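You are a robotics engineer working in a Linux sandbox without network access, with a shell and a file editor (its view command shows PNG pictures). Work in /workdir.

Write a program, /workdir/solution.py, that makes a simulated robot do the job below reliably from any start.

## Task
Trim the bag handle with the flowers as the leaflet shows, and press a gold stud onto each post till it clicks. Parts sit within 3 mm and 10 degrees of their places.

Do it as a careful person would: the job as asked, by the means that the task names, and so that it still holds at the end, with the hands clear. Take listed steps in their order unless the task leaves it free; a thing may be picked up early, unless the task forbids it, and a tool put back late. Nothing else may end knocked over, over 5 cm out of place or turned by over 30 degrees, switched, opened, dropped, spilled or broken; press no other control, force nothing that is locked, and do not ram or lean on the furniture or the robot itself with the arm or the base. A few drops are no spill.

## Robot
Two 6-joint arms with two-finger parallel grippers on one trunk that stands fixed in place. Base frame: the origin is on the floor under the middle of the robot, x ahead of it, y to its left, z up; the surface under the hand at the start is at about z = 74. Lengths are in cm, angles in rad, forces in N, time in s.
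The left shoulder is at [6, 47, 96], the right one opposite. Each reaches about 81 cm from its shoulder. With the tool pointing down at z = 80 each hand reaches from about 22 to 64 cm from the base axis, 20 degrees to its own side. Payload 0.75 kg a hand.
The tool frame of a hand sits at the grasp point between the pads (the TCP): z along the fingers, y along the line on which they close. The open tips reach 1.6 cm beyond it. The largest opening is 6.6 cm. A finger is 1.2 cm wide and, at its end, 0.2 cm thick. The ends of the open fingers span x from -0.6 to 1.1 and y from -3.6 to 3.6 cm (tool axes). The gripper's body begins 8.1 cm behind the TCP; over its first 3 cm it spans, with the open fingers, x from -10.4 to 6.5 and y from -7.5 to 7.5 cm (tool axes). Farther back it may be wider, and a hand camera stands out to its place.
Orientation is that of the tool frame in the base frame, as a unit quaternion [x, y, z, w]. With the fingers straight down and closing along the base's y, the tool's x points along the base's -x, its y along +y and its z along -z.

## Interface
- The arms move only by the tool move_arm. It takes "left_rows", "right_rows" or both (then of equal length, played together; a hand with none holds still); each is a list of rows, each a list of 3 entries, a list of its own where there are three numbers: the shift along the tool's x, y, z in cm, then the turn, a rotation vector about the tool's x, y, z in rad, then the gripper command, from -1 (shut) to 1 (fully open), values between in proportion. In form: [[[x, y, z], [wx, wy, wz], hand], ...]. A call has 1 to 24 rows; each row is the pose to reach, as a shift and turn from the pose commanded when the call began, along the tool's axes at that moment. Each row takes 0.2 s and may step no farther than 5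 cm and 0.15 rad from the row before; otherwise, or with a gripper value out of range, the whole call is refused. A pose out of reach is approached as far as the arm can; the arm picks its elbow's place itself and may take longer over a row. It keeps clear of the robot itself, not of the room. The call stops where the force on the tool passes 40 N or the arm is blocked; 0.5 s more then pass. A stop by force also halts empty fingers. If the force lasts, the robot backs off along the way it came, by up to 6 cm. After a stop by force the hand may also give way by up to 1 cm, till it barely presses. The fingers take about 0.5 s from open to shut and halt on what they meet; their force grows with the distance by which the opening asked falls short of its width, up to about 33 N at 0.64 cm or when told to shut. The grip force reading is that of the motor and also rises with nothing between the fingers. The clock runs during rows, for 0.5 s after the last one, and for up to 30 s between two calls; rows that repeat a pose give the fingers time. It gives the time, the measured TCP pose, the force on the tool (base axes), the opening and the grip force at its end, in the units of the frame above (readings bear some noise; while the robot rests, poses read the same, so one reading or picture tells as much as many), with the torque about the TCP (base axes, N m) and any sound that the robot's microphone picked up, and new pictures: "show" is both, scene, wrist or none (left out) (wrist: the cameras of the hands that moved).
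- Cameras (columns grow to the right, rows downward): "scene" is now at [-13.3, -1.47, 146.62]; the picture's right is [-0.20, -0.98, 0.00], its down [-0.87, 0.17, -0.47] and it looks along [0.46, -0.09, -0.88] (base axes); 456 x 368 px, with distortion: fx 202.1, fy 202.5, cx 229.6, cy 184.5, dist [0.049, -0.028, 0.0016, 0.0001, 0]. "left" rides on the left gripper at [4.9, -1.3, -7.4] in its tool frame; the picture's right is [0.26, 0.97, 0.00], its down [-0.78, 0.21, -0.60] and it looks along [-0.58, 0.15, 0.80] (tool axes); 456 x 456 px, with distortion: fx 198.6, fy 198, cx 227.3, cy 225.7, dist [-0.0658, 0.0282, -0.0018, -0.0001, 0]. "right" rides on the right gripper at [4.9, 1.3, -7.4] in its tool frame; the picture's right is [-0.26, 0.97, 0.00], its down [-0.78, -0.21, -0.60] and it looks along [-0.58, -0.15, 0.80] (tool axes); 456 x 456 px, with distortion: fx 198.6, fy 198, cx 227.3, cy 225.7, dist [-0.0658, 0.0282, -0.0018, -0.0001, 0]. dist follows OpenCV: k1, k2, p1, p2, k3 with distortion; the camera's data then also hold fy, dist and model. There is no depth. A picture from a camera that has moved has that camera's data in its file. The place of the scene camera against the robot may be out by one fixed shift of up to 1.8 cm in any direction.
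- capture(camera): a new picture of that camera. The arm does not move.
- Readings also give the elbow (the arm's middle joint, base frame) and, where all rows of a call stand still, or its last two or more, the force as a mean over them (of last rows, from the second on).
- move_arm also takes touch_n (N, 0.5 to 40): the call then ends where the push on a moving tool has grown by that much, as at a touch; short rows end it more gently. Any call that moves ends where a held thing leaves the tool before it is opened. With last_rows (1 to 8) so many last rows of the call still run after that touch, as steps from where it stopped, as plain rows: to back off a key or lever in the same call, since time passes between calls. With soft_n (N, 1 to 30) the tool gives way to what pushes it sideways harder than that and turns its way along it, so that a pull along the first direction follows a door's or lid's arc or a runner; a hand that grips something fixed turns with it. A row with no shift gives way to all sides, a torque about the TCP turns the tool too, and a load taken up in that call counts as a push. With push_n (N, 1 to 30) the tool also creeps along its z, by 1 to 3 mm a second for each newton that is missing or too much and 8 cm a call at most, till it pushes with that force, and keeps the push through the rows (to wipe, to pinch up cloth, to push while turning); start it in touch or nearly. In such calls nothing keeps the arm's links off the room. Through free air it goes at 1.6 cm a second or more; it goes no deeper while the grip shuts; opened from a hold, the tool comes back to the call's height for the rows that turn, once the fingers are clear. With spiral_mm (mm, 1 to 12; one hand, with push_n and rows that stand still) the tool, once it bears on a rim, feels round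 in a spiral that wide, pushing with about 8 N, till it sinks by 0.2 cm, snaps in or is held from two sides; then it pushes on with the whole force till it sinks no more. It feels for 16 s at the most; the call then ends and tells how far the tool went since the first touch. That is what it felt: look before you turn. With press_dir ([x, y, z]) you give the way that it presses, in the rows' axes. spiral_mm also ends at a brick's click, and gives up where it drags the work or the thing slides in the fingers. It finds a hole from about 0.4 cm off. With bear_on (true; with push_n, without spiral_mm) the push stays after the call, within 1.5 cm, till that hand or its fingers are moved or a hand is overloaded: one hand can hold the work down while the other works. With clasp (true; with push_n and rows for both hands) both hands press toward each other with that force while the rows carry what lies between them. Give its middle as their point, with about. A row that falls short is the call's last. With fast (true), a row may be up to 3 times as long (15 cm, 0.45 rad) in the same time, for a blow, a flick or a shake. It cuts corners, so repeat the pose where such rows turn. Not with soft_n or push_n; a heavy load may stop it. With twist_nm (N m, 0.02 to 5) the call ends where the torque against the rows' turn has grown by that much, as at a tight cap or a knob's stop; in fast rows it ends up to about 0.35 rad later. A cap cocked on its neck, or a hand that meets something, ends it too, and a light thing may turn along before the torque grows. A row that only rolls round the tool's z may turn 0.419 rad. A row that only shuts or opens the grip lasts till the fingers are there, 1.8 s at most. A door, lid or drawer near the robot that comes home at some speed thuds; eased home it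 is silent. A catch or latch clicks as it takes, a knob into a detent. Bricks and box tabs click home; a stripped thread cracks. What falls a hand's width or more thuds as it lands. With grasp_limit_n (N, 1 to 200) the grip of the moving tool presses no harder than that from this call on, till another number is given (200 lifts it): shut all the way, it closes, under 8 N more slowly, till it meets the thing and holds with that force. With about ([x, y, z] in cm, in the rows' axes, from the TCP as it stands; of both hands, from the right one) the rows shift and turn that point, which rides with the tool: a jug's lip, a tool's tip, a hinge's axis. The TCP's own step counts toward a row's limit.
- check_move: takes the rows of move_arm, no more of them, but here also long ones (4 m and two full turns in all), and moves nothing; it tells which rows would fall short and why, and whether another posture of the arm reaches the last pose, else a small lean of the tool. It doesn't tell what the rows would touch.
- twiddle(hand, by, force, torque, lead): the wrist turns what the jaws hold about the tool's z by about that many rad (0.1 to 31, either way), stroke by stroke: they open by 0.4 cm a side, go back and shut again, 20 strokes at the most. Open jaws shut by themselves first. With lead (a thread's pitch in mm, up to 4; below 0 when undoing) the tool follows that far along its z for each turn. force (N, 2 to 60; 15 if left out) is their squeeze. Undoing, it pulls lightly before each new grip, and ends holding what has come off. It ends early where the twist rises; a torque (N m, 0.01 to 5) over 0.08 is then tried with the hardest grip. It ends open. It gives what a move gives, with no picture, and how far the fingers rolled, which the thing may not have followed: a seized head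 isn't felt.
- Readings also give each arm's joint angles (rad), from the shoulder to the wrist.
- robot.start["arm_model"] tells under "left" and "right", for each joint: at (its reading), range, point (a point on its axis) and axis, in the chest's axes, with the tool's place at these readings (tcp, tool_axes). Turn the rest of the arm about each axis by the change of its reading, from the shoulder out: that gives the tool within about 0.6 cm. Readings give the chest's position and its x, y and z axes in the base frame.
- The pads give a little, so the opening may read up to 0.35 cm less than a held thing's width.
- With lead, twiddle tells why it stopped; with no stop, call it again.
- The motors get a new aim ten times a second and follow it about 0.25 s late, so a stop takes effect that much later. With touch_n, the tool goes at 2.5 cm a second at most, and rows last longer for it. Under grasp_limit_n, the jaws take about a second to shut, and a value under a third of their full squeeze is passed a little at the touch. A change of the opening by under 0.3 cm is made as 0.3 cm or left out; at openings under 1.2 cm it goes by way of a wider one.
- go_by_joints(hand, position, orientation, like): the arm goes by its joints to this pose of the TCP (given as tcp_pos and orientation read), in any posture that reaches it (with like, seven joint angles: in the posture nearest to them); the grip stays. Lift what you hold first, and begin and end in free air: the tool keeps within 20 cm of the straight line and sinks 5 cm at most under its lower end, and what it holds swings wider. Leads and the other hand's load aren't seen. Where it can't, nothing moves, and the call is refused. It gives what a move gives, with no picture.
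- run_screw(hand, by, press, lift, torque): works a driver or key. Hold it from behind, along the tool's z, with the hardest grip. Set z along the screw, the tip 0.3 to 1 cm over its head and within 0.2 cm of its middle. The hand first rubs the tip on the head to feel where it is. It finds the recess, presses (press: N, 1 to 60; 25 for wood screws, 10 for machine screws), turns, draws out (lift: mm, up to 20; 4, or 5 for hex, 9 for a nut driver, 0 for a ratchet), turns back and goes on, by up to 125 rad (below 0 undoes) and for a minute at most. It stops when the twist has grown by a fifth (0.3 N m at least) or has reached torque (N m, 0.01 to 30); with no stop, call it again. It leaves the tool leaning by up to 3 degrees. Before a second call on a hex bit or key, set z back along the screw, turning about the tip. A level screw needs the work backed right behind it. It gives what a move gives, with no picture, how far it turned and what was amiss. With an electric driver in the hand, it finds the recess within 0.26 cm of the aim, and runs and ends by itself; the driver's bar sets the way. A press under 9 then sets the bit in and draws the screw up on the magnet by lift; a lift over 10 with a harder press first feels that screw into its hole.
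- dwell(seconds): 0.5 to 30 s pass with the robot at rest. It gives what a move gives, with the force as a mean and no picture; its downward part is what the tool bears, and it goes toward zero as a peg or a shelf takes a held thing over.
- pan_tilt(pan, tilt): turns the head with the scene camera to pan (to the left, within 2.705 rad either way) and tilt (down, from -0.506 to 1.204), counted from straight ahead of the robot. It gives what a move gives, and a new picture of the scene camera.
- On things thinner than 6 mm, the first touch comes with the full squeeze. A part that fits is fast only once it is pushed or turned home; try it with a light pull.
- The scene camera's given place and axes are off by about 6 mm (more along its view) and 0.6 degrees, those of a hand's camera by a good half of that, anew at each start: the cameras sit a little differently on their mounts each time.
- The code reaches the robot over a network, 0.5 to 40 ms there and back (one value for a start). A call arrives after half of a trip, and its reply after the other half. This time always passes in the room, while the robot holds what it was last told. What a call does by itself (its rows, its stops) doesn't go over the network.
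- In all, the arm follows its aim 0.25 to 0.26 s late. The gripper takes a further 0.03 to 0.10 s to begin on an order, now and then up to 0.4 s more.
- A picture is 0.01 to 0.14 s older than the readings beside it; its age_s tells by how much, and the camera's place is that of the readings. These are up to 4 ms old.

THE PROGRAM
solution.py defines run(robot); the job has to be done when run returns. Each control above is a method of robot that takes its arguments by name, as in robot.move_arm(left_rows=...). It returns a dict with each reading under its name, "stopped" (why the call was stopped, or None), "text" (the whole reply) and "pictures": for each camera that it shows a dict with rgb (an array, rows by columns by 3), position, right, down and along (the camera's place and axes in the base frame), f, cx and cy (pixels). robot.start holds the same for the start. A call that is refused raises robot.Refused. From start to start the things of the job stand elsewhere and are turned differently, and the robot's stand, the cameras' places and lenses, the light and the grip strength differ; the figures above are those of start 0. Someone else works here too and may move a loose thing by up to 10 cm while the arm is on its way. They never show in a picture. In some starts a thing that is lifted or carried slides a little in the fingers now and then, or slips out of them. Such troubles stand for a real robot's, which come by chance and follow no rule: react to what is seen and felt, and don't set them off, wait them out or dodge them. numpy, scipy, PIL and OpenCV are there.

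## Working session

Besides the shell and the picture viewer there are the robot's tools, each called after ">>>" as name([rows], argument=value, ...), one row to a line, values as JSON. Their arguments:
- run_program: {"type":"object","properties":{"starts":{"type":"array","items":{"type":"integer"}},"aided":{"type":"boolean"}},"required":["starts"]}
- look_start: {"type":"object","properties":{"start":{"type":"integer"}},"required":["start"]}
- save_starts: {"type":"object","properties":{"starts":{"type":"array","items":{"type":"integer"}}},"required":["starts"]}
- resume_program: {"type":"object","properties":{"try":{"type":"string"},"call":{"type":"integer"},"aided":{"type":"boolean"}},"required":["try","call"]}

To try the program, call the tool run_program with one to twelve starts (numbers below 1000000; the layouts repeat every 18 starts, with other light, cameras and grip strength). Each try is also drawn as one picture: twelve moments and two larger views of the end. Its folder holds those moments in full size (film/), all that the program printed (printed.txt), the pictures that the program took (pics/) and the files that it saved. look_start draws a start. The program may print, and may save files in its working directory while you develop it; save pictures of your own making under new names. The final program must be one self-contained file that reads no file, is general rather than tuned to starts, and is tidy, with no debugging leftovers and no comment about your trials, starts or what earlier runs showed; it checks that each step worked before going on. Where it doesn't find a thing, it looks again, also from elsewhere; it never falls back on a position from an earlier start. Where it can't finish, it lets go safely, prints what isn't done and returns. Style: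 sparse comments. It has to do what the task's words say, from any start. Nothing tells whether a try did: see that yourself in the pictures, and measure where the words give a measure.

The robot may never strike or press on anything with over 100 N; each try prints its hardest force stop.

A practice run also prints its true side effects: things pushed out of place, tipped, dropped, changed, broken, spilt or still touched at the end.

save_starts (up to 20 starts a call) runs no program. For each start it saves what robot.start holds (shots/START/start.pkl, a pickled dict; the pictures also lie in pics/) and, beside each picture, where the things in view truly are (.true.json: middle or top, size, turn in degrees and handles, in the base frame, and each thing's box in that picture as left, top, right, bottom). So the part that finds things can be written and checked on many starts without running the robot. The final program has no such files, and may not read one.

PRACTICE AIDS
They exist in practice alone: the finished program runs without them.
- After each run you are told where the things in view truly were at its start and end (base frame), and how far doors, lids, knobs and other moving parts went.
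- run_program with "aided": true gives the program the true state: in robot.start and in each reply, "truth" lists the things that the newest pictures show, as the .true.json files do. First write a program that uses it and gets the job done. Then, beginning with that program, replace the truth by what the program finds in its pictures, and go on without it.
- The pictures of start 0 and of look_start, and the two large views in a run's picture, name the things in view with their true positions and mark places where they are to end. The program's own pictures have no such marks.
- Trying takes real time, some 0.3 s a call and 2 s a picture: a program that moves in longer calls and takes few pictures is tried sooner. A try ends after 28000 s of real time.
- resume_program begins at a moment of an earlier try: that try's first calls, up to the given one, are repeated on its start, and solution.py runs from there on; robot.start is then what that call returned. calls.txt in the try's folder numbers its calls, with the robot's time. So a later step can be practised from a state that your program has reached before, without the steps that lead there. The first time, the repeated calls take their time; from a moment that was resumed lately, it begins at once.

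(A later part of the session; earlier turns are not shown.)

```bash
cd /workdir && cat src/d_arm.py src/e_find.py src/f_plan.py
```

```text
# ---------------------------------------------------------------- arms

JOINTS = [0, 1, 3, 4, 5, 6]
STIFFNESS = 100 * np.array([300, 300, 300, 150, 150, 150.0])
FLANGE = np.array([[0, 0, 1], [0, 1, 0], [-1, 0, 0.0]])
TOOL_DOWN = frame(axes=np.diag([-1.0, 1.0, -1.0]))
CRUISE = 81.5


class Snag(Exception):
    """A step went wrong and may be tried again."""


class Trouble(Exception):
    """The job cannot go on."""


def leaning(tilt):
    """A tool that points down, leans toward +x by the tilt and closes along y."""
    return frame(axes=rot([0, -tilt, 0])) @ TOOL_DOWN


def blend(start, goal, share):
    spin = rotvec(start[:3, :3].T @ goal[:3, :3])
    return frame(start[:3, 3] + share * (goal - start)[:3, 3], start[:3, :3] @ rot(share * spin))


class Arm:
    def __init__(self, robot, side):
        self.robot, self.side = robot, side
        model = robot.start['arm_model'][side]
        points = np.array(model['point'])[JOINTS]
        chest = frame(robot.start['chest position'], np.array(robot.start['chest axes']).T)
        self.base = chest @ frame(points[1])
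        self.links = norm(np.diff([points[1], points[2], points[4], model['tcp']], axis=0))
        self.outward = np.sign(points[1, 1])
        self.signs = np.array([-self.outward, 1, 1, -self.outward, 1, -self.outward])
        self.grip, self.trim = 1.0, np.zeros(6)
        self.clicked = False
        self.note(robot.start)
        offset = (self.angles - np.array(model['at'])[JOINTS]) * (0, 1, 1, 0, 1, 0)
        self.limits = np.array(model['range'])[JOINTS].T + offset
        self.lead = np.mean(self.slack(self.pose), axis=0)
        self.table = table_colour(robot.start['pictures'][side]['rgb'].astype(float))
        self.mount = np.eye(4)
        view = self.view()
        fingers = Piece(finger_edges)
        fit = Fit(view, self.pose, [0.35, 0.3, 0.45] + [0.005] * 3, [fingers], [24, 16, 10, 6, 4, 3, 2, 2])
        self.mount = inv(view.pose) @ self.pose @ inv(fit.pose)

    def forward(self, angles):
        upper = Rotation.from_euler('ZY', angles[:2]).as_matrix()
        fore = upper @ rot([0, angles[2], 0])
        hand = fore @ Rotation.from_euler('XYX', angles[3:]).as_matrix()
        return self.base @ frame(self.links @ [upper[:, 0], fore[:, 0], hand[:, 0]], hand @ FLANGE)

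    def postures(self, poses):
        """Joint angles for an array of tool poses; the elbow is straight where they are out of reach."""
        upper, fore, hand = self.links
        local = inv(self.base) @ poses
        wrist = local[:, :3, 3] - hand * local[:, :3, 2]
        bend = np.arccos(np.clip((norm(wrist) ** 2 - upper ** 2 - fore ** 2) / (2 * upper * fore), -1, 1))
        pan = np.arctan2(wrist[:, 1], wrist[:, 0])
        dip = -np.arcsin(wrist[:, 2] / norm(wrist)) - np.arctan2(fore * np.sin(bend), upper + fore * np.cos(bend))
        forearm = Rotation.from_euler('ZY', np.stack([pan, dip + bend], 1))
        turns = (forearm.inv() * Rotation.from_matrix(local[:, :3, :3] @ FLANGE.T)).as_euler('XYX')
        return np.column_stack([pan, dip, bend, turns])

    def solve(self, pose, near):
        angles = self.postures(pose[None])[0]
        if near[4] < 0 if abs(near[4]) > 0.2 else abs(wrap(angles[3] - near[3])) > np.pi / 2:
            angles[3:] = wrap(angles[3:] * (1, -1, 1) + (np.pi, 0, np.pi))
        return angles

    def note(self, reply):
        self.reply = reply
        self.pose = frame(reply[self.side + '_tcp_pos'], Rotation.from_quat(reply[self.side + '_orientation']).as_matrix())
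        self.clicked |= any(sound in reply.get('text', '').partition('heard')[2] for sound in ('snap', 'click'))
        self.opening = reply[self.side + '_opening']
        self.angles = self.solve(self.pose, np.array(reply[self.side + '_joint angles'])[JOINTS] * self.signs)

    def view(self):
        picture = (self.reply.get('pictures') or {}).get(self.side)
        if picture is None:
            picture = self.robot.capture(camera=self.side)['pictures'][self.side]
        view = View(picture, self.table)
        view.pose, view.arm = view.pose @ self.mount, self
        return view

    def send(self, commands, grip=None, **options):
        """Plays commanded joint angles as rows."""
        self.grip = self.grip if grip is None else grip
        origin = inv(self.forward(self.angles + self.lead))
        rows = [untwist(origin @ self.forward(command)).tolist() for command in commands]
        rows = [[row[:3], row[3:], float(self.grip)] for row in rows]
        try:
            self.note(self.robot.move_arm(**{self.side + '_rows': rows}, **options))
        except self.robot.Refused as refusal:
            self.resync()
            raise Snag(str(refusal))
        self.lead = commands[-1] - self.angles
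        if self.reply['stopped'] or 'out of reach' in self.reply['text']:
            self.resync()
            raise Snag('the %s arm was stopped' % self.side)

    def slack(self, pose):
        """The least and the most by which the commands lead the joints, from weight and friction."""
        lever = norm((pose - self.base)[:2, 3])
        sag = np.array([0, 8 - 0.52 * lever, -6.5, 0, 0, 0]) / 1000 + self.trim
        stick = np.array([2.7, 0.28 * lever - 3, 5, 2.5, 3, 1]) / 1000
        return sag - stick, sag + stick

    def route(self, start, goal, shift):
        """Poses along a straight line that turn the way the joints would."""
        first, last = self.postures(np.array([start, goal]))
        axes = Rotation.from_matrix([self.forward(angles)[:3, :3] for angles in np.linspace(first, last, 13)])
        turn = 12 * (axes[:-1].inv() * axes[1:]).magnitude().max()
        count = int(max(norm((goal - start)[:3, 3]) / shift, turn / 0.09)) + 1
        return [frame(start[:3, 3] + share * (goal - start)[:3, 3], self.forward(first + share * (last - first))[:3, :3])
                for share in np.arange(1, count) / count] + [goal]

    def reaches(self, pose):
        angles = self.postures(pose[None])[0]
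        return angles[2] > 0.12 and np.all(angles > self.limits[0]) and np.all(angles < self.limits[1])

    def move(self, *goals, opening=None, shift=2.5, free=True, **options):
        """Goes along straight lines through the goals, easing out and leading each joint by its slack."""
        poses = [self.pose]
        for goal in goals:
            if not self.reaches(goal):
                raise Snag('a pose is out of reach')
            poses += self.route(poses[-1], goal, shift)
        poses[-1:] = [blend(poses[-2], poses[-1], share) for share in (0.55, 0.85, 0.97, 1.0)]
        angles, lead, commands = self.angles, self.lead, []
        for pose in poses[1:]:
            after = self.solve(pose, angles)
            lead = np.clip(lead + np.clip(10 * (after - angles), -0.025, 0.025), *self.slack(pose))
            angles = after
            commands.append(angles + lead)
        grip = None if opening is None else 2 * opening / OPEN - 1
        while commands:
            now, commands = commands[:24], commands[24:]
            self.send(now, grip, **({**options, 'show': 'none'} if commands else options))
        if free and norm((self.pose - poses[-1])[:3, 3]) < 2:
            self.trim = np.clip(self.trim + 0.4 * (angles - self.angles), -0.02, 0.02)

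    def resync(self):
        """Makes the commanded pose a known one again."""
        command = self.angles + np.mean(self.slack(self.pose), axis=0)
        goal = self.forward(command)
        try:
            self.note(self.robot.go_by_joints(hand=self.side, position=goal[:3, 3].tolist(),
                                              orientation=Rotation.from_matrix(goal[:3, :3]).as_quat().tolist(),
                                              like=list(self.reply[self.side + '_joint angles'])))
            self.lead = command - self.angles
        except self.robot.Refused:
            self.lead = np.zeros(6)

    def fingers(self, opening, **options):
        self.send([self.angles + self.lead] * 3, 2 * opening / OPEN - 1, **options)

    def rise(self):
        if self.pose[2, 3] < CRUISE - 0.5:
            self.move(raised(self.pose, CRUISE - self.pose[2, 3]), shift=1.2, free=False)

    def park(self):
        rest = frame((30, 38 * self.outward, 104)) @ TOOL_DOWN
        if norm((self.pose - rest)[:3, 3]) > 3:
            self.rise()
            self.move(rest, opening=OPEN)

    def press(self, contact, force):
        """Goes to a pose, pushes straight down there with the force and eases off."""
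        angles = self.solve(contact, self.angles)
        slopes = [(self.forward(angles + NUDGE * e) - contact)[2, 3] / NUDGE for e in np.eye(6)]
        loaded = -force * np.array(slopes) / STIFFNESS
        start, rest = self.angles + self.lead, angles + self.lead
        self.send([(start + rest) / 2, rest] + [rest + share * loaded for share in (0.25, 0.55, 0.85, 1, 1, 0.6, 0.2, 0)])


# ---------------------------------------------------------------- finding things

TABLE, PEG, STRAP = 74.0, 75.4, 75.35
SEAT = {'large': 0.0, 'small': 0.3, 'stud': 0.8}
CELL = 0.2
GRID = np.stack(np.meshgrid(np.arange(15, 85, CELL), np.arange(-55, 65, CELL), [0.0], indexing='ij'), -1)[:, :, 0]


def seen_at(view, points):
    return view.project(apply(inv(view.pose), points))


def from_above(view, height):
    """The picture laid onto a level plane; black where it doesn't show that plane."""
    points = apply(inv(view.pose), GRID + height * UP)
    return view.sample(view.project(points)) * (points[..., 2:] > 0.45 * norm(points)[..., None])


def disc(outer, inner=-1.0):
    span = CELL * np.arange(-int(outer / CELL), int(outer / CELL) + 1)
    radius = np.hypot(span, span[:, None])
    mask = (radius <= outer) & (radius > inner)
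    return (mask / mask.sum()).astype(np.float32)


def around(values, kernel):
    return cv2.filter2D(values.astype(np.float32), -1, kernel)


def local_median(tones, size):
    return cv2.medianBlur(np.clip(100 * tones + 200, 0, 255).astype(np.uint8), size) / 100 - 2


def peaks(score, least, apart):
    score, found = score.copy(), []
    while score.max() > least and len(found) < 16:
        at = np.unravel_index(score.argmax(), score.shape)
        found.append((float(score[at]), GRID[at]))
        score[norm(GRID - GRID[at]) < apart] = 0
    return found


def find_handle(view):
    """The handle's pose from the long brown jig and the red tab at one end of it."""
    rgb = from_above(view, STRAP - 0.5)
    red, blue, _, light = view.tones(rgb)
    for vivid in (1.0, 0.8, 0.65, 1.2, 0.5):
        brown = ((red > 0.22 * vivid) & (red - blue > 0.6 * vivid) & (light > -1.6)).astype(np.uint8)
        brown = cv2.morphologyEx(cv2.morphologyEx(brown, cv2.MORPH_CLOSE, np.ones((7, 7))), cv2.MORPH_OPEN, np.ones((23, 23)))
        count, labels = cv2.connectedComponents(brown)
        for k in range(1, count):
            corners = cv2.boxPoints(cv2.minAreaRect(GRID[labels == k][:, :2].astype(np.float32)))
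            width, length = sorted(np.diff(corners[:3], axis=0), key=norm)
            if abs(norm(length) - 2 * JIG_END) < 4 and abs(norm(width) - 2 * JIG_SIDE) < 4:
                poses = [level(np.r_[corners.mean(0), STRAP], np.arctan2(*way[::-1])) for way in (length, -length)]
                tab = np.linspace((15.5, 0, 0), (18, 0, 0), 10)
                return max(poses, key=lambda pose: view.tones(view.sample(seen_at(view, apply(pose, tab))))[0].mean())
    return None


def find_back(view, handle):
    """For each column of the grid, the x at which the free table ends behind the jig."""
    taken = view.like('table', from_above(view, TABLE)) < 0.3
    jig = apply(inv(handle), GRID)
    taken &= (GRID[..., 0] > handle[0, 3]) & ((abs(jig[..., 0]) > JIG_END + 1.5) | (abs(jig[..., 1]) > JIG_SIDE + 0.8))
    taken = cv2.morphologyEx(taken.astype(np.uint8), cv2.MORPH_OPEN, np.ones((25, 15)))
    return np.where(taken.any(0), GRID[taken.argmax(0), 0, 0], GRID[-1, 0, 0])


def find_spots(view):
    """Clear places on the table, those with most room first."""
    clear = cv2.medianBlur((view.like('table', from_above(view, TABLE)) > 0.5).astype(np.uint8), 3)
    room = CELL * cv2.distanceTransform(np.pad(clear, 1), cv2.DIST_L2, 5)[1:-1, 1:-1]
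    score = np.minimum(room, 6.5) - norm(GRID - (40, 0, 0)) / 12
    return [p + TABLE * UP for _, p in peaks(score * (room > 3.5), 0.5, 5)]


def is_clear(view, spot, part):
    """Whether the table is bare round a spot, as far as the fingers and the part they hold let it be seen."""
    pixels = seen_at(view, spot + np.vstack([ring(r, 0.5, 36) for r in np.arange(0.4, part.form.radius + 1.5, 0.4)]))
    hull = cv2.convexHull(seen_at(view, apply(part.pose, part.form.shape.reshape(-1, 3))).astype(np.float32))
    shown = view.inside(pixels) & [cv2.pointPolygonTest(hull, tuple(pixel), True) < -6 for pixel in pixels]
    rgb = view.sample(pixels)
    return np.sum(shown & (view.like('table', rgb) < 0.2) & (view.like('black', rgb) < 0.1)) < 5


def find_flowers(view, radius, colour, foot):
    """Scores and places of patches of the colour that are as large as the flower."""
    like = view.like(colour, from_above(view, foot + 0.45))
    score = around(like, disc(0.8 * radius)) - around(like, disc(radius + 1.0, radius + 0.3))
    return [(s, p + foot * UP) for s, p in peaks(score, 0.25, 3)]


def find_studs(view, handle, foot, on_wood):
    """Scores and places of small golden spots on the table and, if asked, of glinting deep yellow ones on wood."""
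    rgb = from_above(view, foot + 0.7)
    red, blue, _, light = view.tones(rgb)
    beside = (abs(apply(inv(handle), GRID))[..., :2] - (JIG_END, JIG_SIDE)).max(-1)
    lit = ramp(light, -1.8, -1.3)
    gold = lit * ramp(red - blue, 0.0, 0.55) * ramp(blue, -0.1, -0.3) * ramp(red, 0.6, 0.4) * (beside > (0 if on_wood else 1))
    table = around(view.like('table', rgb), disc(1.9, 1.2))
    score = (around(gold, disc(0.6)) - around(gold, disc(1.9, 1.2))) * ramp(table, 0.3, 0.6)
    if on_wood:
        ground, jig = local_median(blue, 21), (beside < 1) & (lit > 0.5) & (blue < -0.3) & (abs(red - 0.4) < 0.3)
        ground[beside < 1] = np.median(blue[jig]) if jig.any() else 0
        deeper = lit * ramp(red, 0.8, 0.6) * ramp(ground - blue, 0.1, 0.35)
        glint = around(ramp(light - local_median(light, 9), 0.1, 0.4) * ramp(blue, 0.05, -0.15), disc(0.7))
        score = np.maximum(score, 0.5 * (around(deeper, disc(0.7)) - around(deeper, disc(1.9, 1.2))) * ramp(glint, 0, 0.1))
    return [(s, p + foot * UP) for s, p in peaks(score, 0.15, 1.7)]


def with_petal(view, form, colour, pose):
    """The pose turned about its own axis to where the flower shows a petal."""
    rise = 0.65 * np.array([0.7, 0.8, 0.9, 1.0])
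    rims = np.array([ring(z / 0.65 * form.radius, z if form in (LARGE, SMALL) else form.height - z, 120) for z in rise])
    like = view.like(colour, view.sample(seen_at(view, apply(pose, rims)))).sum(0)
    return pose @ level((0, 0, 0), np.angle(like @ np.exp(2j * np.pi * form.count * np.arange(120) / 120)) / form.count)


def fit_part(view, form, colour, guess, sigma, reaches):
    piece = Piece(silhouette(form.shape, colour))
    fit = Fit(view, guess, sigma, [piece], reaches)
    fit.form, fit.share, fit.match = form, piece.share, piece.match
    return fit


def fit_loose(view, form, colour, pose, slant):
    """Fits a part near a pose; a flower's turn is looked for, and it may slant by so much more."""
    if colour == 'gold':
        return fit_part(view, form, colour, pose, [0.7, 0.7, 0.7, 1e-4, 1e-4, 0.03 if form is STUD_LYING else 1e-4], (10, 6, 4, 3, 2, 2))
    return fit_part(view, form, colour, with_petal(view, form, colour, pose), [1, 1, 1, slant, slant, 0.15], (8, 8, 6, 4, 3, 2, 2))


def fits_fallen(view, kind, colour, point):
    """Fits for all the ways in which a part may lie."""
    fits = []
    for form in FORMS[kind]:
        stances = turns_of(16) if form is STUD_LYING else [np.eye(4)]
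        fits += [fit_loose(view, form, colour, frame(point) @ stance, 0.1) for stance in stances]
        for way in ring(0.45, 0, 6) if kind != 'stud' else ():
            fits.append(fit_loose(view, form, colour, frame(point, rot(way)), 0.2))
    return fits


def is_sound(fit):
    """Whether a fit is good and at a likely height; a stud also has to glint."""
    if not TABLE - 1.5 < fit.place[2, 3] < PEG + 2.5:
        return False
    if fit.form not in FORMS['stud']:
        return fit.share > 0.5
    inside = apply(fit.place, np.vstack([ring(radius, 0.75, 12) for radius in (0.1, 0.3, 0.5)]))
    return fit.match > 0.5 and fit.view.tones(fit.view.sample(seen_at(fit.view, inside)))[3].std() > 0.04


def shows_stud(view, post):
    """Whether a gold dome stands over a post and mottles the plain heart of the small flower."""
    eye = apply(inv(post), view.pose[:3, 3])
    heart = np.vstack([ring(radius, 0.55, 36)[np.r_[5:13, 24:32]] for radius in (0.5, 0.6, 0.7)])
    heart = view.sample(seen_at(view, apply(post @ level((0, 0, 0), np.arctan2(-eye[1], -eye[0])), heart)))
    dome = view.sample(seen_at(view, apply(post, np.vstack([ring(0.2, 2.25, 12), ring(0.5, 2.1, 12)]))))
    plain = np.median(heart, axis=0)
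    return np.percentile(norm(heart - plain), 60) > 0.07 * norm(plain) and view.like('gold', dome).mean() > 0.7


def fit_handle(view, guess, index, stacks, sigma, reaches):
    """Fits jig, stitches, posts and the flowers on them; the guess and the result are the foot of one post."""
    back = inv(post_pose(index))
    pieces = [Piece(jig_edges, back, (0.1, 0.1, 0.02, 0.002, 0.001, 0.004)), Piece(stitches, back)]
    for k, stack in enumerate(stacks):
        if not stack:
            pieces.append(Piece(bare_post, back @ post_pose(k)))
        for part in stack[:2]:
            pieces.append(Piece(silhouette(part.form.shape, part.colour), back @ post_pose(k) @ level(SEAT[part.kind] * UP, part.turn),
                                (0.04, 0.04, 0.04, 0.03, 0.03, 0.08)))
    return Fit(view, guess, sigma, pieces, reaches)


# ---------------------------------------------------------------- choosing arm and grip

PAD = np.array([(1.45, 0, -0.55), (0.96, 0, 1.6), (-0.06, 0, 1.6), (-0.55, 0, -0.55)])
BODY = np.array([(x, y, -8.1) for x, half in ((-10.4, 4), (-3, 7.5), (3, 7.5), (6.5, 3)) for y in (-half, 0, half)])
LEAFLET_LEAN = 0.45
TRUNK_X = 24.6
LOW_TILTS, HIGH_TILTS = (-0.45, -0.3, -0.15, 0.0, 0.1, 0.2, 0.3, 0.4, 0.5), (0.56, 0.62, 0.68, 0.74, 0.8, 0.86)
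TILTS = LOW_TILTS + HIGH_TILTS


def holding(tilts, low, high, places=(np.eye(4),)):
    """Tool poses with the lowest tip at one height and the middle of the pads over a place at another."""
    tools = []
    for tilt in tilts:
        pad = apply(leaning(tilt), PAD)
        lift = low - pad[:, 2].min()
        pad[:, 2] += lift
        cuts = [a[0] + (b[0] - a[0]) * (high - a[2]) / (b[2] - a[2])
                for a, b in zip(pad, pad[1:]) if (a[2] - high) * (b[2] - high) < 0]
        tools += [place @ frame((-np.mean(cuts), 0, lift)) @ leaning(tilt) for place in places]
    return tools


def tipped(form, tool, roll):
    """A held part's pose over a spot when the hand has rolled about its closing line and come down as far as it may."""
    turn = frame(axes=rot(-roll * tool[:3, 1]))
    points = np.vstack([apply(turn, form.shape.reshape(-1, 3)), apply(turn @ tool, PAD), apply(turn @ tool, BODY) - 1.3 * UP])
    return frame(-apply(turn, form.height / 2 * UP) * (1, 1, 0) - (points[:, 2].min() - 0.3) * UP) @ turn


class Holds:
    """Tool poses on a part, the width that they meet, the opening to come with, and the roll that turns the part over."""

    def __init__(self, form, width, opening, tools, roll=0.0):
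        self.form, self.width, self.opening, self.tools = form, width, opening, np.array(tools)
        self.tilts = -np.arcsin(self.tools[:, 2, 0])
        self.rolls = -roll * np.sign(self.tilts)
        self.tips = np.array([tipped(form, tool, turn) if roll else np.eye(4) for tool, turn in zip(self.tools, self.rolls)])


# A large flower is held in two notches; a small one by a notch and a petal or, from far aslant, by two petals.
NOTCH = [level((0, 0, 0), k * np.pi / 10) for k in (-1, 1, 9, 11)]
PETALS = [level((0.42, 0, 0), turn) for turn in (0, np.pi)]
HOLDS = {holds.form: holds for holds in (
    Holds(LARGE, 4.52, 6.0, holding(TILTS, 0.15, 0.55)),
    Holds(SMALL, 3.14, 4.7, holding(LOW_TILTS, 0.15, 0.5, NOTCH[:2]) + holding(HIGH_TILTS, 0.1, 0.5, PETALS)),
    Holds(STUD, 1.36, 3.0, holding(TILTS, 0.35, 0.5)),
    Holds(LARGE_OVER, 4.52, 6.0, holding(LOW_TILTS, 0.0, 0.3)),
    Holds(SMALL_OVER, 3.14, 4.7, holding(LOW_TILTS, 0.0, 0.2, NOTCH[:2])),
    Holds(STUD_OVER, 1.36, 3.0, holding(TILTS, 0.5, 0.9)),
    Holds(STUD_LYING, 1.36, 3.0, holding(TILTS, 0.25, 0.75, turns_of(2))))}
FLIPS = {holds.form: holds for holds in (
    Holds(LARGE_OVER, 4.52, 6.0, holding([-0.45], 0.0, 0.3), 1.75),
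    Holds(SMALL_OVER, 3.14, 4.7, holding([-0.45], 0.0, 0.2, NOTCH[:2]), 1.75),
    Holds(STUD_OVER, 1.36, 3.0, holding([-0.5, 0.8], 0.5, 0.9), 1.3),
    Holds(STUD_LYING, 1.36, 3.0, holding([-0.55], 0.25, 0.75) + holding([0.8], 0.25, 0.75, turns_of(2)[1:]), 1.4))}
ON_TOP = Holds(SMALL, 3.14, 4.2, holding(LOW_TILTS, 0.38, 0.55, NOTCH[:2]) + holding(HIGH_TILTS, 0.34, 0.55, PETALS))


def riding(poses, points):
    return np.einsum('...ij,kj->...ki', poses[..., :3, :3], points) + poses[..., None, :3, 3]


def worst(*terms):
    """A soft maximum."""
    return sum(np.maximum(term, 0) ** 6 for term in terms) ** (1 / 6)


class Room:
    """What the hands have to keep clear of."""

    def __init__(self, handle, back):
        self.handle, self.back = handle, back

    def strain(self, arm, poses, reserve=0.0):
        """How awkward each tool pose is; from 1 on it is not to be used."""
        joints = []
        for lift in (0, 5):
            angles = arm.postures(raised(poses, lift).reshape(-1, 4, 4))
            spare = np.minimum(angles - arm.limits[0], arm.limits[1] - angles).min(1) - reserve
            joints.append([(0.9 - angles[:, 2]) / 0.65, (0.25 - spare) / 0.25, abs(angles[:, 3]) / 1.7,
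                           (0.75 - angles[:, 4]) / 0.5, abs(angles[:, 5]) / 2.3])
        body = riding(poses, BODY)
        foot = np.interp(body[..., 1], GRID[0, :, 1], self.back)
        leaflet = foot + LEAFLET_LEAN * (body[..., 2] - TABLE) - body[..., 0]
        trunk = riding(poses, [(0, 0, -8)])[..., 0, :]
        trunk = trunk[..., 0] + 0.3 * np.maximum(trunk[..., 2] - 88, 0) - TRUNK_X
        terms = [*np.max(joints, axis=0).reshape((-1,) + trunk.shape), (5 - leaflet.min(-1)) / 3.5, (5 - trunk) / 4.3,
                 (TABLE + 5 - body[..., 2].min(-1)) / 4]
        return worst(*terms) + 3 * np.maximum(np.max(terms, axis=0) - 1, 0)

    def gaps(self, points, others):
        x, y, z = np.moveaxis(apply(inv(self.handle), points), -1, 0)
        gaps = [np.maximum(abs(x) - JIG_END, np.maximum(abs(y) - side, z - top))
                for side, top in ((JIG_SIDE, JIG_TOP), (STRAP_SIDE, -0.2))]
        gaps += [np.maximum(norm((points - part.pose[:3, 3])[..., :2]) - part.form.radius,
                            points[..., 2] - part.pose[2, 3] - part.form.height) for part in others]
        return np.min(gaps, axis=(0, -1))

    def crowding(self, poses, opening, others, floor=0.0):
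        """How near the open fingertips and the gripper's body come to other things; from 0.9 on they touch."""
        tips = riding(poses, [(x, side * (opening / 2 + y), z) for side in (-1, 1)
                              for x, y, z in ((-0.06, 0.1, 1.6), (0.96, 0.1, 1.6), (-0.3, 0.4, 0.5), (1.2, 0.4, 0.5))])
        gaps = np.minimum(self.gaps(tips, others), tips[..., 2].min(-1) - floor + 0.4) / 0.5
        gaps = np.minimum(gaps, self.gaps(riding(poses, BODY), others) / 1.2)
        return 0.9 - np.maximum(gaps, 0) + 0.15 * np.maximum(-gaps, 0)


class Grip:
    """The easiest way for a hand to take a part from a pose to one of the goals, unlike the grips that failed."""

    def __init__(self, room, arm, holds, start, goals, others=(), failed=()):
        tools = (start @ holds.form.turns)[:, None] @ holds.tools
        floor = apply(start, holds.form.shape)[..., 2].min()
        take = worst(room.strain(arm, tools), room.crowding(tools, holds.opening, others, floor))
        for tool in failed:
            take += 0.25 * ramp(abs(tools[..., :3, 1] @ tool[:3, 1]), 0.9, 0.97)
        ends = goals[:, None] @ holds.tips @ holds.tools
        put = room.strain(arm, ends)
        if goals[0, 2, 3] == TABLE:
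            put = worst(put, room.crowding(ends, holds.opening, others))
        if holds.rolls.any():
            put = worst(put, room.strain(arm, raised(goals[:, None] @ holds.tools, 4)))
        strains = worst(take.min(0), put.min(0)) + 0.1 * abs(holds.tilts - 0.3)
        best = strains.argmin()
        turn = holds.form.turns[take[:, best].argmin()]
        self.arm, self.holds, self.strain, self.roll = arm, holds, strains[best], holds.rolls[best]
        self.tool, self.goal = turn @ holds.tools[best], goals[put[:, best].argmin()] @ inv(turn)
        self.part, self.seat, self.tries = None, None, 0


def easiest(grips):
    return min(grips, key=lambda grip: grip.strain)
```

```bash
cd /workdir && cat tr.sh t_thr.py pics.py dev/hooks.py; python3 t_thr.py 028_start41 50 70; ./tr.sh 028_start41 45 80
```

```text
#!/bin/bash
awk -v a=$2 -v b=$3 '$1>=a && $1<=b' /workdir/runs/$1/trace.txt | sed 's/  */ /g; s/\[ /[/g; s/ \]/]/g' | cut -c1-${4:-175}
import sys,re
# per call: held part estimate, truth, post estimate and relation
run,a,b=sys.argv[1],int(sys.argv[2]),int(sys.argv[3])
rows={}
for l in open(f'runs/{run}/trace.txt'):
    n=int(l.split()[0])
    if not a<=n<=b: continue
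    l=re.sub(r'\s+',' ',l).replace('[ ','[').replace(' ]',']')
    r=rows.setdefault(n,{})
    m=re.search(r'part (\w+) \w+ sh (\S+) (\[.*?\]) d \[(\S+ \S+ \S+) .*?\] ?(T.*)?',l)
    if m: r['p']='%s %s d[%s] %s'%(m[2],m[3],m[4],m[5] or ''); continue
    m=re.search(r'hndl \d (\[.*?\]) (\[.*?\]) d .*?rel ?(\[\S+ \S+ \S+)?',l)
    if m: r['h']='| %d %s %s'%(sum(eval(m[1])),m[2],m[3] or ''); continue
    r['x']=r.get('x','')+l.split(' ',1)[1][:70]
for n,r in rows.items(): print(n,r.get('p',''),r.get('h',''),r.get('x',''))
import sys
from replay import *
ims=[];lab=[]
args=sys.argv[1:]; z='z' in args; args=[a for a in args if a!='z']
for run,spec in zip(args[::2],args[1::2]):
  R=Run(run)
  for i in [i for a in spec.split(',') for i in (range(int(a.split('-')[0]),int(a.split('-')[1])+1) if '-' in a else [int(a)])]:
    if i not in R.files: continue
    im=R.rgb(i)[...,::-1]
    if R.files[i][0]!='scene':
        im=im[::-1,::-1]
        if z: im=cv2.resize(im[190:400,110:350],None,fx=1.4,fy=1.4,interpolation=cv2.INTER_CUBIC)
    ims.append(im.copy()); lab.append(i)
mont(ims,'v/a.png',min(len(ims),4 if z else 3),1,False,None,lab)


# DEV
import pickle as _pickle, traceback as _tb, time as _time
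np.set_printoptions(precision=2, suppress=True, linewidth=200)
LOG, FITS, TR, STATE = [], [], open('trace.txt', 'w'), {}
DEG = np.array([1, 1, 1, 57.3, 57.3, 57.3])


def trace(*a):
    print(len(LOG), *a, file=TR, flush=True)


class Spy:
    def __init__(self, robot):
        self._r = robot
        self.start, self.Refused = robot.start, robot.Refused
        self.truth = robot.start.get('truth')
        STATE['spy'] = self

    def __getattr__(self, name):
        def call(**kw):
            try:
                r = getattr(self._r, name)(**kw)
            except self.Refused as e:
                LOG.append((name, kw, {}))
                trace('REFUSED', name, e)
                raise
            slim = dict(r)
            slim['pictures'] = {k: {a: b for a, b in p.items() if a != 'rgb'} for k, p in (r.get('pictures') or {}).items()}
            LOG.append((name, kw, slim))
            if r.get('truth'):
                self.truth = r['truth']
            odd = [l for l in r.get('text', '').split('\n') if l.startswith('heard') or 'short' in l]
            if odd or r.get('stopped'):
                self.stop = (r.get('stopped') or odd[0])[:62]
                trace('!!', name, r.get('stopped'), [l[:200] for l in odd])
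            return r
        return call


def nearest(name, p):
    t = [x for x in STATE['spy'].truth or [] if x['name'] == name]
    if not t:
        return ''
    x = min(t, key=lambda x: norm(np.array(x['centre'][:2]) - p[:2]))
    return 'T(%.1f %.1f %.1f y%d t%d)' % (*x['centre'][:2], x['foot_top_z'][0], x['yaw'], x['tilt'])


FN = {v: k for k, v in list(globals().items()) if isinstance(v, Form)}
NAMES = {f: n for k, n in (('large', 'large flower'), ('small', 'small flower'), ('stud', 'press stud')) for f in FORMS[k]}
_fit_part, _fit_handle, _fits_fallen = fit_part, fit_handle, fits_fallen


def fits_fallen(*a):
    STATE['quiet'] = True
    fits = _fits_fallen(*a)
    STATE['quiet'] = False
    best = [max([f for f in fits if f.form is form], key=lambda f: f.match) for form in FORMS[a[1]]]
    trace('  fallen', a[3], *['%s %.2f t%d y%d z%.1f |' % (FN[f.form], f.match, np.degrees(np.arccos(min(f.place[2, 2], 1))), np.degrees(yaw_of(f.place)), f.place[2, 3]) for f in best], nearest(NAMES[best[0].form], a[3]))
    return fits


def fit_part(view, form, colour, guess, sigma, reaches):
    f = _fit_part(view, form, colour, guess, sigma, reaches)
    if not STATE.get('quiet'):
        FITS.append((len(LOG), 'part', view.pose, (FN[form], colour, guess, sigma, reaches), f.place))
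        trace('  part', FN[form], colour, 'sh %.2f' % f.share, f.place[:3, 3], 'd', untwist(inv(guess) @ f.place) * DEG, nearest(NAMES[form], f.place[:3, 3]))
    return f


def fit_handle(view, guess, index, stacks, sigma, reaches):
    f = _fit_handle(view, guess, index, stacks, sigma, reaches)
    FITS.append((len(LOG), 'handle', view.pose, (guess, index, [[(p.kind, p.colour, p.turn) for p in s] for s in stacks], sigma, reaches), f.place))
    job = STATE['job']
    rel = untwist(inv(f.place) @ job.grip.arm.pose @ inv(job.grip.tool) @ inv(job.grip.seat)) * DEG if job.grip and job.grip.seat is not None else ''
    trace('  hndl', index, [p.hits for p in f.pieces], f.place[:3, 3], 'd', untwist(inv(guess) @ f.place) * DEG, 'rel', rel)
    return f


def _wrap(name):
    inner = getattr(Job, name)

    def outer(self, *a, **k):
        STATE['job'] = self
        if name in ('mount', 'take', 'search', 'lay_down', 'thread', 'recover', 'press', 'study_handle', 'straighten', 'is_put_right'):
            trace(name.upper(), *[x for x in a if isinstance(x, (Part, int))])
        if name == 'straighten':
            print(len(LOG), 'straighten', a[0].kind, a[1], '%.0f' % np.degrees(a[0].turn))
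        try:
            r = inner(self, *a, **k)
        except Snag as e:
            if not hasattr(e, 'told'):
                e.told = 1
                trace('SNAG', e)
                if STATE.get('last') != (len(LOG), str(e)) and STATE.setdefault('n', 0) < 10:
                    STATE['n'] += 1
                    print(len(LOG), 'snag', e, STATE['spy'].stop[-34:] if 'stopped' in str(e) else '')
                STATE['last'] = (len(LOG), str(e))
            raise
        if name == 'choose':
            trace('  choose', r.arm.side, 'tilt %.2f' % np.arcsin(-r.tool[2, 0]), 'strain %.2f' % r.strain, 'flip' if r.roll else 'relay' if r.seat is None else '', r.goal[:3, 3])
        if name == 'take':
            trace('  opening', self.grip.arm.opening)
        if name == 'search':
            STATE['f'] = STATE.get('f', 0) + 1
            if STATE['f'] < 10:
              print(len(LOG), 'found', FN[a[0].form], nearest(NAMES[a[0].form], a[0].pose[:3, 3]))
            trace('found', FN[a[0].form], a[0].pose[:3, 3], 'y%d' % np.degrees(yaw_of(a[0].pose)))
        if name == 'is_on_post':
            trace(name, r, '%.1f' % np.degrees(a[1].turn))
            if not r and STATE.get('miss') != (a[1], a[2]):
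                print(len(LOG), 'not on post', a[2], a[1].kind)
            STATE['miss'] = None if r else (a[1], a[2])
        if name == 'press' and not a[0].clicked:
            print(len(LOG), 'no click', a[1], a[2])
        return r
    setattr(Job, name, outer)


for _n in 'mount take search lay_down thread recover press is_on_post study_handle choose survey straighten is_put_right watch'.split():
    _wrap(_n)
_is_clear = is_clear


def is_clear(*a):
    r = _is_clear(*a)
    trace('  clear', r, a[1])
    return r


_run = run


def run(robot):
    spy = Spy(robot)
    try:
        _run(spy)
    except Exception:
        print(_tb.format_exc()[-900:])
    finally:
        try:
            verdict(spy)
        except Exception as e:
            print('no verdict', e)
        print('seated', sum(len(s) for s in STATE['job'].stacks), 'calls', len(LOG), 'cpu %.0f' % _time.process_time())
        _pickle.dump((robot.start, LOG, FITS), open('log.pkl', 'wb'))


def verdict(spy):
    seen = {}
    for _, _, r in LOG[-60:]:
        for t in r.get('truth') or []:
            if t['name'] in NAMES.values():
                seen[t['name'][0], round((t['centre'][1] - STATE['job'].room.handle[1, 3]) / 5.6), round((t['centre'][0] - STATE['job'].room.handle[0, 3]) / 4)] = t
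    out = []
    for n, per in (('l', 60), ('s', 72), ('p', 0)):
        ts = [seen.get((n, k, 0)) for k in (2, 1, 0, -1, -2)]
        out.append(' '.join('?' if t is None else '%d' % wrap(t['yaw'] + 90, per) + '!' * (t['tilt'] > 6) if per else '%.1f' % (t['centre'][2] - 76) for t in ts))
    print('END', ' | '.join(out))
50 0.68 [36.3 14.91 78.08] d[0.11 0. 0.03] T(35.9 14.9 78.0 y-31 t1)   opening 4.51 THREAD 2 
51 0.59 [49.31 -2.96 79.18] d[0.06 -0. 0.] T(48.9 -2.9 79.0 y-29 t1)  | 159 [49.84 -2.75 75.64] [0.17 -0.51 3.54 
52 0.64 [49.76 -2.68 78.24] d[-0. -0.09 0.04] T(49.4 -2.5 78.0 y-30 t1)  | 179 [49.82 -2.78 75.62] [-0.13 -0.06 2.62 
53 0.68 [50.03 -2.77 77.71] d[0.02 -0.04 0.01] T(49.6 -2.5 77.4 y-30 t1)  | 167 [49.84 -2.81 75.62] [-0.08 0.19 2.09 
54 0.69 [49.94 -2.82 77.62] d[0. -0.02 0.02] T(49.6 -2.5 77.4 y-30 t0)  | 178 [49.83 -2.81 75.61] [-0.02 0.11 2.01 
55 0.68 [49.89 -2.68 77.47] d[-0.01 -0. -0.01] T(49.5 -2.4 77.2 y-30 t0)  | 163 [49.84 -2.8 75.6] [-0.15 0.05 1.86 
56 0.16 [49.9 -2.65 76.61] d[0.05 -0.02 -0.16] T(49.5 -2.4 75.9 y-29 t13)  | 217 [49.81 -2.87 75.6] [-0.27 0.05 1.17 
57 0.12 [49.95 -2.27 76.17] d[-0.06 -0.05 -0.24] T(49.6 -2.0 75.2 y-28 t23)  | 196 [49.79 -2.91 75.62] [-0.66 0.23 0.78 
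58 0.09 [49.74 -2.79 77.82] d[-0. -0.02 -0.06] T(49.4 -2.5 76.5 y-27 t28)  | 191 [49.77 -2.89 75.63] [-0.14 -0.02 2.25 
59 0.09 [49.82 -2.83 77.77] d[0. -0.02 -0.06] T(49.4 -2.6 76.5 y-27 t28)  | 201 [49.78 -2.9 75.6] [-0.12 0.05 2.23 
60 0.06 [49.75 -2.91 77.49] d[-0.01 -0.01 -0.03] T(49.4 -2.6 76.1 y-27 t28)  | 210 [49.8 -2.93 75.64] [-0.05 -0.03 1.88 
61 0.06 [49.87 -2.81 77.52] d[0.02 -0.01 -0.06] T(49.5 -2.6 76.2 y-27 t28)  | 203 [49.78 -2.92 75.62] [-0.16 0.07 1.95 
62 0.07 [49.82 -2.85 76.6] d[0.03 -0.01 -0.06] T(49.4 -2.6 75.3 y-27 t28)  | 222 [49.82 -2.94 75.6] [-0.12 -0.02 1.06 
63 0.04 [49.86 -2.64 76.29] d[-0.05 0. 0.08] T(49.5 -2.4 74.5 y-24 t40)  | 158 [49.89 -2.85 75.63] [-0.18 -0. 0.58 
65 0.08 [49.93 -2.85 75.97] d[0.02 0.04 0.34] T(49.5 -2.4 74.4 y-24 t40)  | 207 [49.88 -2.85 75.63]  is_on_post False 0.0 
69 0.26 [49.86 -2.65 75.34] d[-0.13 0.1 -0.21] T(49.5 -2.4 74.4 y-24 t40)  | 203 [49.79 -2.78 75.56]  is_on_post False 0.0 IS_PUT_RIGHT 1 
70 0.80 [49.57 2.66 75.53] d[-0.02 0.03 0.04] T(49.6 2.7 75.4 y-31 t0)  | 243 [49.54 2.64 75.48]  is_on_post True -0.6 IS_PUT_RIGHT 0 
45 part LARGE white sh 0.71 [36.23 14.95 75.44] d [0.07 0.21 0.63 0.93 0.38 -0.46] T(35.9 15.0 75.4 y-31 t0)
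46 part LARGE white sh 0.75 [36.28 15.01 75.44] d [0.01 0.07 0. -0.54 -0.8 -0.26] T(35.9 15.0 75.4 y-31 t0)
47 part LARGE white sh 0.76 [36.31 15.04 75.43] d [0. 0.04 -0.01 -0.35 -0.17 -0.07] T(35.9 15.0 75.4 y-31 t0)
48 part LARGE white sh 0.82 [36.27 15.04 75.42] d [-0.03 -0.02 -0. 0.55 -0.12 0.76] T(35.9 15.0 75.4 y-31 t0)
50 part LARGE white sh 0.68 [36.3 14.91 78.08] d [0.11 0. 0.03 1.01 1.35 -0.13] T(35.9 14.9 78.0 y-31 t1)
50 opening 4.51
50 THREAD 2
51 part LARGE white sh 0.59 [49.31 -2.96 79.18] d [0.06 -0. 0. 0.17 0.12 -0.07] T(48.9 -2.9 79.0 y-29 t1)
51 hndl 2 [60, 70, 28, 0, 0, 0, 0] [49.84 -2.75 75.64] d [-0.16 0.37 0.04 0.35 -0.08 -0.89] rel [0.17 -0.51 3.54 -0.58 0.1 0.99]
51 hndl 2 [60, 70, 29, 0, 0, 0, 0] [49.84 -2.75 75.64] d [-0.16 1.77 0.04 0.35 -0.08 -0.89] rel [0.17 -0.51 3.54 -0.57 0.1 0.99]
51 hndl 2 [60, 70, 29, 0, 0, 0, 0] [49.84 -2.75 75.64] d [-0.16 -1.03 0.04 0.35 -0.08 -0.89] rel [0.17 -0.51 3.54 -0.57 0.1 0.99]
52 part LARGE white sh 0.64 [49.76 -2.68 78.24] d [-0. -0.09 0.04 -0.12 -0.3 -0.19] T(49.4 -2.5 78.0 y-30 t1)
52 hndl 2 [60, 66, 53, 0, 0, 0, 0] [49.82 -2.78 75.62] d [0.02 -0.01 -0.03 -0.06 -0.01 0.05] rel [-0.13 -0.06 2.62 0.09 -0.46 -0.14]
53 part LARGE white sh 0.68 [50.03 -2.77 77.71] d [0.02 -0.04 0.01 -0.4 -0.12 -0.21] T(49.6 -2.5 77.4 y-30 t1)
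53 hndl 2 [54, 50, 63, 0, 0, 0, 0] [49.84 -2.81 75.62] d [0.03 0.02 0. -0.06 0.02 0.01] rel [-0.08 0.19 2.09 0.25 -0.27 -0.51]
54 part LARGE white sh 0.69 [49.94 -2.82 77.62] d [0. -0.02 0.02 -0.13 -0.16 -0.1] T(49.6 -2.5 77.4 y-30 t0)
54 hndl 2 [55, 60, 63, 0, 0, 0, 0] [49.83 -2.81 75.61] d [-0. -0.01 -0.01 0.08 -0.04 -0.05] rel [-0.02 0.11 2.01 0.01 -0.1 -0.23]
55 part LARGE white sh 0.68 [49.89 -2.68 77.47] d [-0.01 -0. -0.01 -0.09 0.37 0.11] T(49.5 -2.4 77.2 y-30 t0)
55 hndl 2 [59, 46, 58, 0, 0, 0, 0] [49.84 -2.8 75.6] d [-0. 0.01 -0.01 -0.09 0.01 0.03] rel [-0.15 0.05 1.86 -0.34 0.17 0.13]
56 part LARGE white sh 0.16 [49.9 -2.65 76.61] d [0.05 -0.02 -0.16 -1.75 -1.38 -0.24] T(49.5 -2.4 75.9 y-29 t13)
56 hndl 2 [60, 44, 71, 42, 0, 0, 0] [49.81 -2.87 75.6] d [0.06 -0.03 -0. 0.08 -0.02 -0.09] rel [-0.27 0.05 1.17 -0.14 0.11 0.3]
57 part LARGE white sh 0.12 [49.95 -2.27 76.17] d [-0.06 -0.05 -0.24 -1.83 -1.57 3.45] T(49.6 -2.0 75.2 y-28 t23)
57 hndl 2 [60, 38, 53, 45, 0, 0, 0] [49.79 -2.91 75.62] d [0.04 -0.02 0.01 0.05 0.12 -0.07] rel [-0.66 0.23 0.78 0.37 0.77 0.27]
58 part LARGE white sh 0.09 [49.74 -2.79 77.82] d [-0. -0.02 -0.06 -0.45 0.09 -0.39] T(49.4 -2.5 76.5 y-27 t28)
58 hndl 2 [60, 66, 57, 8, 0, 0, 0] [49.77 -2.89 75.63] d [-0.02 -0.02 0.02 -0.05 -0.09 0.03] rel [-0.14 -0.02 2.25 0.1 0.06 0.]
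59 part LARGE white sh 0.09 [49.82 -2.83 77.77] d [0. -0.02 -0.06 -0.56 -0.03 -0.27] T(49.4 -2.6 76.5 y-27 t28)
59 hndl 2 [62, 68, 60, 11, 0, 0, 0] [49.78 -2.9 75.6] d [0.01 0.01 -0.03 0.01 0.04 -0.] rel [-0.12 0.05 2.23 0.26 0.21 0.03]
60 part LARGE white sh 0.06 [49.75 -2.91 77.49] d [-0.01 -0.01 -0.03 0.09 -1.03 1.25] T(49.4 -2.6 76.1 y-27 t28)
60 hndl 2 [62, 68, 70, 10, 0, 0, 0] [49.8 -2.93 75.64] d [0.03 0.02 0.04 0.02 -0.01 -0.05] rel [-0.05 -0.03 1.88 -0.11 -0.14 0.03]
61 part LARGE white sh 0.06 [49.87 -2.81 77.52] d [0.02 -0.01 -0.06 -0.92 0.32 -0.58] T(49.5 -2.6 76.2 y-27 t28)
61 hndl 2 [60, 66, 68, 9, 0, 0, 0] [49.78 -2.92 75.62] d [-0.01 -0.02 -0.02 -0.02 -0.04 0.01] rel [-0.16 0.07 1.95 0.01 0. 0.07]
62 part LARGE white sh 0.07 [49.82 -2.85 76.6] d [0.03 -0.01 -0.06 -0.15 -1.59 0.74] T(49.4 -2.6 75.3 y-27 t28)
62 hndl 2 [64, 44, 73, 41, 0, 0, 0] [49.82 -2.94 75.6] d [0.01 0.04 -0.02 0.03 0.04 -0.04] rel [-0.12 -0.02 1.06 0.15 0.04 -0.12]
63 part LARGE white sh 0.04 [49.86 -2.64 76.29] d [-0.05 0. 0.08 0.79 0.69 1.01] T(49.5 -2.4 74.5 y-24 t40)
63 hndl 2 [49, 40, 58, 11, 0, 0, 0] [49.89 -2.85 75.63] d [-0.09 0.07 0.02 -0.13 -0.04 0.05] rel [-0.18 -0. 0.58 0.38 0.33 -0.12]
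65 hndl 2 [79, 17, 59, 51, 0, 0, 0] [49.89 -2.76 75.62] d [-0.09 -0.01 -0.01 0.27 -0.18 -0.] rel 
65 hndl 2 [79, 17, 59, 51, 0, 0, 0] [49.88 -2.82 75.63] d [-0.03 1.39 -0. 0.2 -0.1 0.01] rel 
65 hndl 2 [79, 17, 59, 52, 0, 0, 0] [49.88 -2.85 75.63] d [0. -1.41 0. 0.21 -0.06 0.01] rel 
65 part LARGE white sh 0.08 [49.93 -2.85 75.97] d [0.02 0.04 0.34 0.84 -0.17 0.6] T(49.5 -2.4 74.4 y-24 t40)
65 is_on_post False 0.0
69 hndl 2 [62, 39, 32, 67, 0, 0, 0] [49.78 -2.78 75.57] d [-0.12 -0.1 0.03 -0.9 0.05 -0.06] rel 
69 hndl 2 [62, 39, 31, 68, 0, 0, 0] [49.78 -2.78 75.57] d [-0.12 1.3 0.04 -0.93 0.03 -0.07] rel 
69 hndl 2 [63, 40, 32, 68, 0, 0, 0] [49.79 -2.78 75.56] d [-0.12 -1.5 0.03 -0.84 0.06 -0.06] rel 
69 part LARGE white sh 0.26 [49.86 -2.65 75.34] d [-0.13 0.1 -0.21 0.02 -1.18 -0.19] T(49.5 -2.4 74.4 y-24 t40)
69 is_on_post False 0.0
69 IS_PUT_RIGHT 1
70 hndl 1 [72, 33, 71, 67, 0, 0, 0] [49.54 2.64 75.48] d [-0.01 0.19 0.07 -0.09 0.13 0.33] rel 
70 hndl 1 [72, 33, 71, 67, 0, 0, 0] [49.54 2.64 75.49] d [-0.01 1.58 0.08 -0.06 0.11 0.32] rel 
70 hndl 1 [72, 33, 71, 67, 0, 0, 0] [49.54 2.64 75.48] d [-0.01 -1.21 0.07 -0.11 0.13 0.34] rel 
70 part LARGE blue sh 0.80 [49.57 2.66 75.53] d [-0.02 0.03 0.04 0.03 0.48 0.17] T(49.6 2.7 75.4 y-31 t0)
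70 is_on_post True -0.6
70 IS_PUT_RIGHT 0
71 hndl 0 [80, 17, 72, 46, 0, 0, 0] [49.41 8.41 75.27] d [-0.24 0.11 -0.17 -0.19 -0.22 0.28] rel 
71 hndl 0 [79, 17, 72, 47, 0, 0, 0] [49.41 8.42 75.27] d [-0.24 1.5 -0.17 -0.24 -0.22 0.28] rel 
71 hndl 0 [80, 17, 72, 46, 0, 0, 0] [49.42 8.41 75.26] d [-0.24 -1.29 -0.18 -0.15 -0.25 0.26] rel 
71 part LARGE pink sh 0.92 [49.42 8.39 75.22] d [0.02 0.01 -0.05 -0.63 -0. 0.37] T(49.5 8.2 75.4 y-30 t0)
71 is_on_post True -0.2
71 TAKE the large white flower 2
71 SEARCH the large white flower
73 fallen [50.4 -1.2 74.5] LARGE 0.87 t37 y-29 z76.2 | LARGE_OVER 0.46 t36 y-31 z76.3 | T(49.5 -2.4 74.4 y-24 t40)
75 fallen [49.8 -2.2 76.19] LARGE 0.70 t41 y-25 z76.6 | LARGE_OVER 0.53 t38 y-24 z76.8 | T(49.5 -2.4 74.4 y-24 t40)
75 found LARGE [49.87 -2.47 76.62] y-25
75 choose left tilt -0.00 strain 0.61 relay [37.4 1.4 74.]
77 part LARGE white sh 0.22 [50.3 -3.46 75.99] d [0.73 -0.15 -1.43 -0.27 0.34 0.33] T(49.5 -2.4 74.4 y-24 t40)
77 part LARGE white sh 0.20 [50.43 -4.82 76.97] d [-0.12 0.67 1.05 -0.25 -0.3 0.05] T(49.5 -2.4 74.4 y-24 t40)
77 part LARGE white sh 0.08 [61.69 4.77 76.89] d [0.21 -0.07 0.18 -0.16 0.04 2.94] T(49.6 2.7 75.4 y-31 t0)
77 SNAG the large white flower has moved
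77 RECOVER
80 hndl 2 [73, 96, 37, 43, 0, 5, 0] [49.58 -3.03 75.51] d [0.19 -0.3 -0.11 -0.52 0.48 0.91] rel 
80 hndl 2 [73, 96, 38, 41, 0, 5, 0] [49.58 -3.03 75.51] d [0.19 1.1 -0.11 -0.51 0.48 0.91] rel 
80 hndl 2 [73, 96, 38, 43, 0, 5, 0] [49.58 -3.03 75.51] d [0.19 -1.7 -0.11 -0.52 0.48 0.91] rel 
80 part LARGE white sh 0.12 [49.51 -3.01 75.36] d [-0.01 -0.07 -0.15 0.2 -0.38 5.43] T(49.5 -2.4 74.4 y-24 t40)
80 is_on_post False 0.0
```

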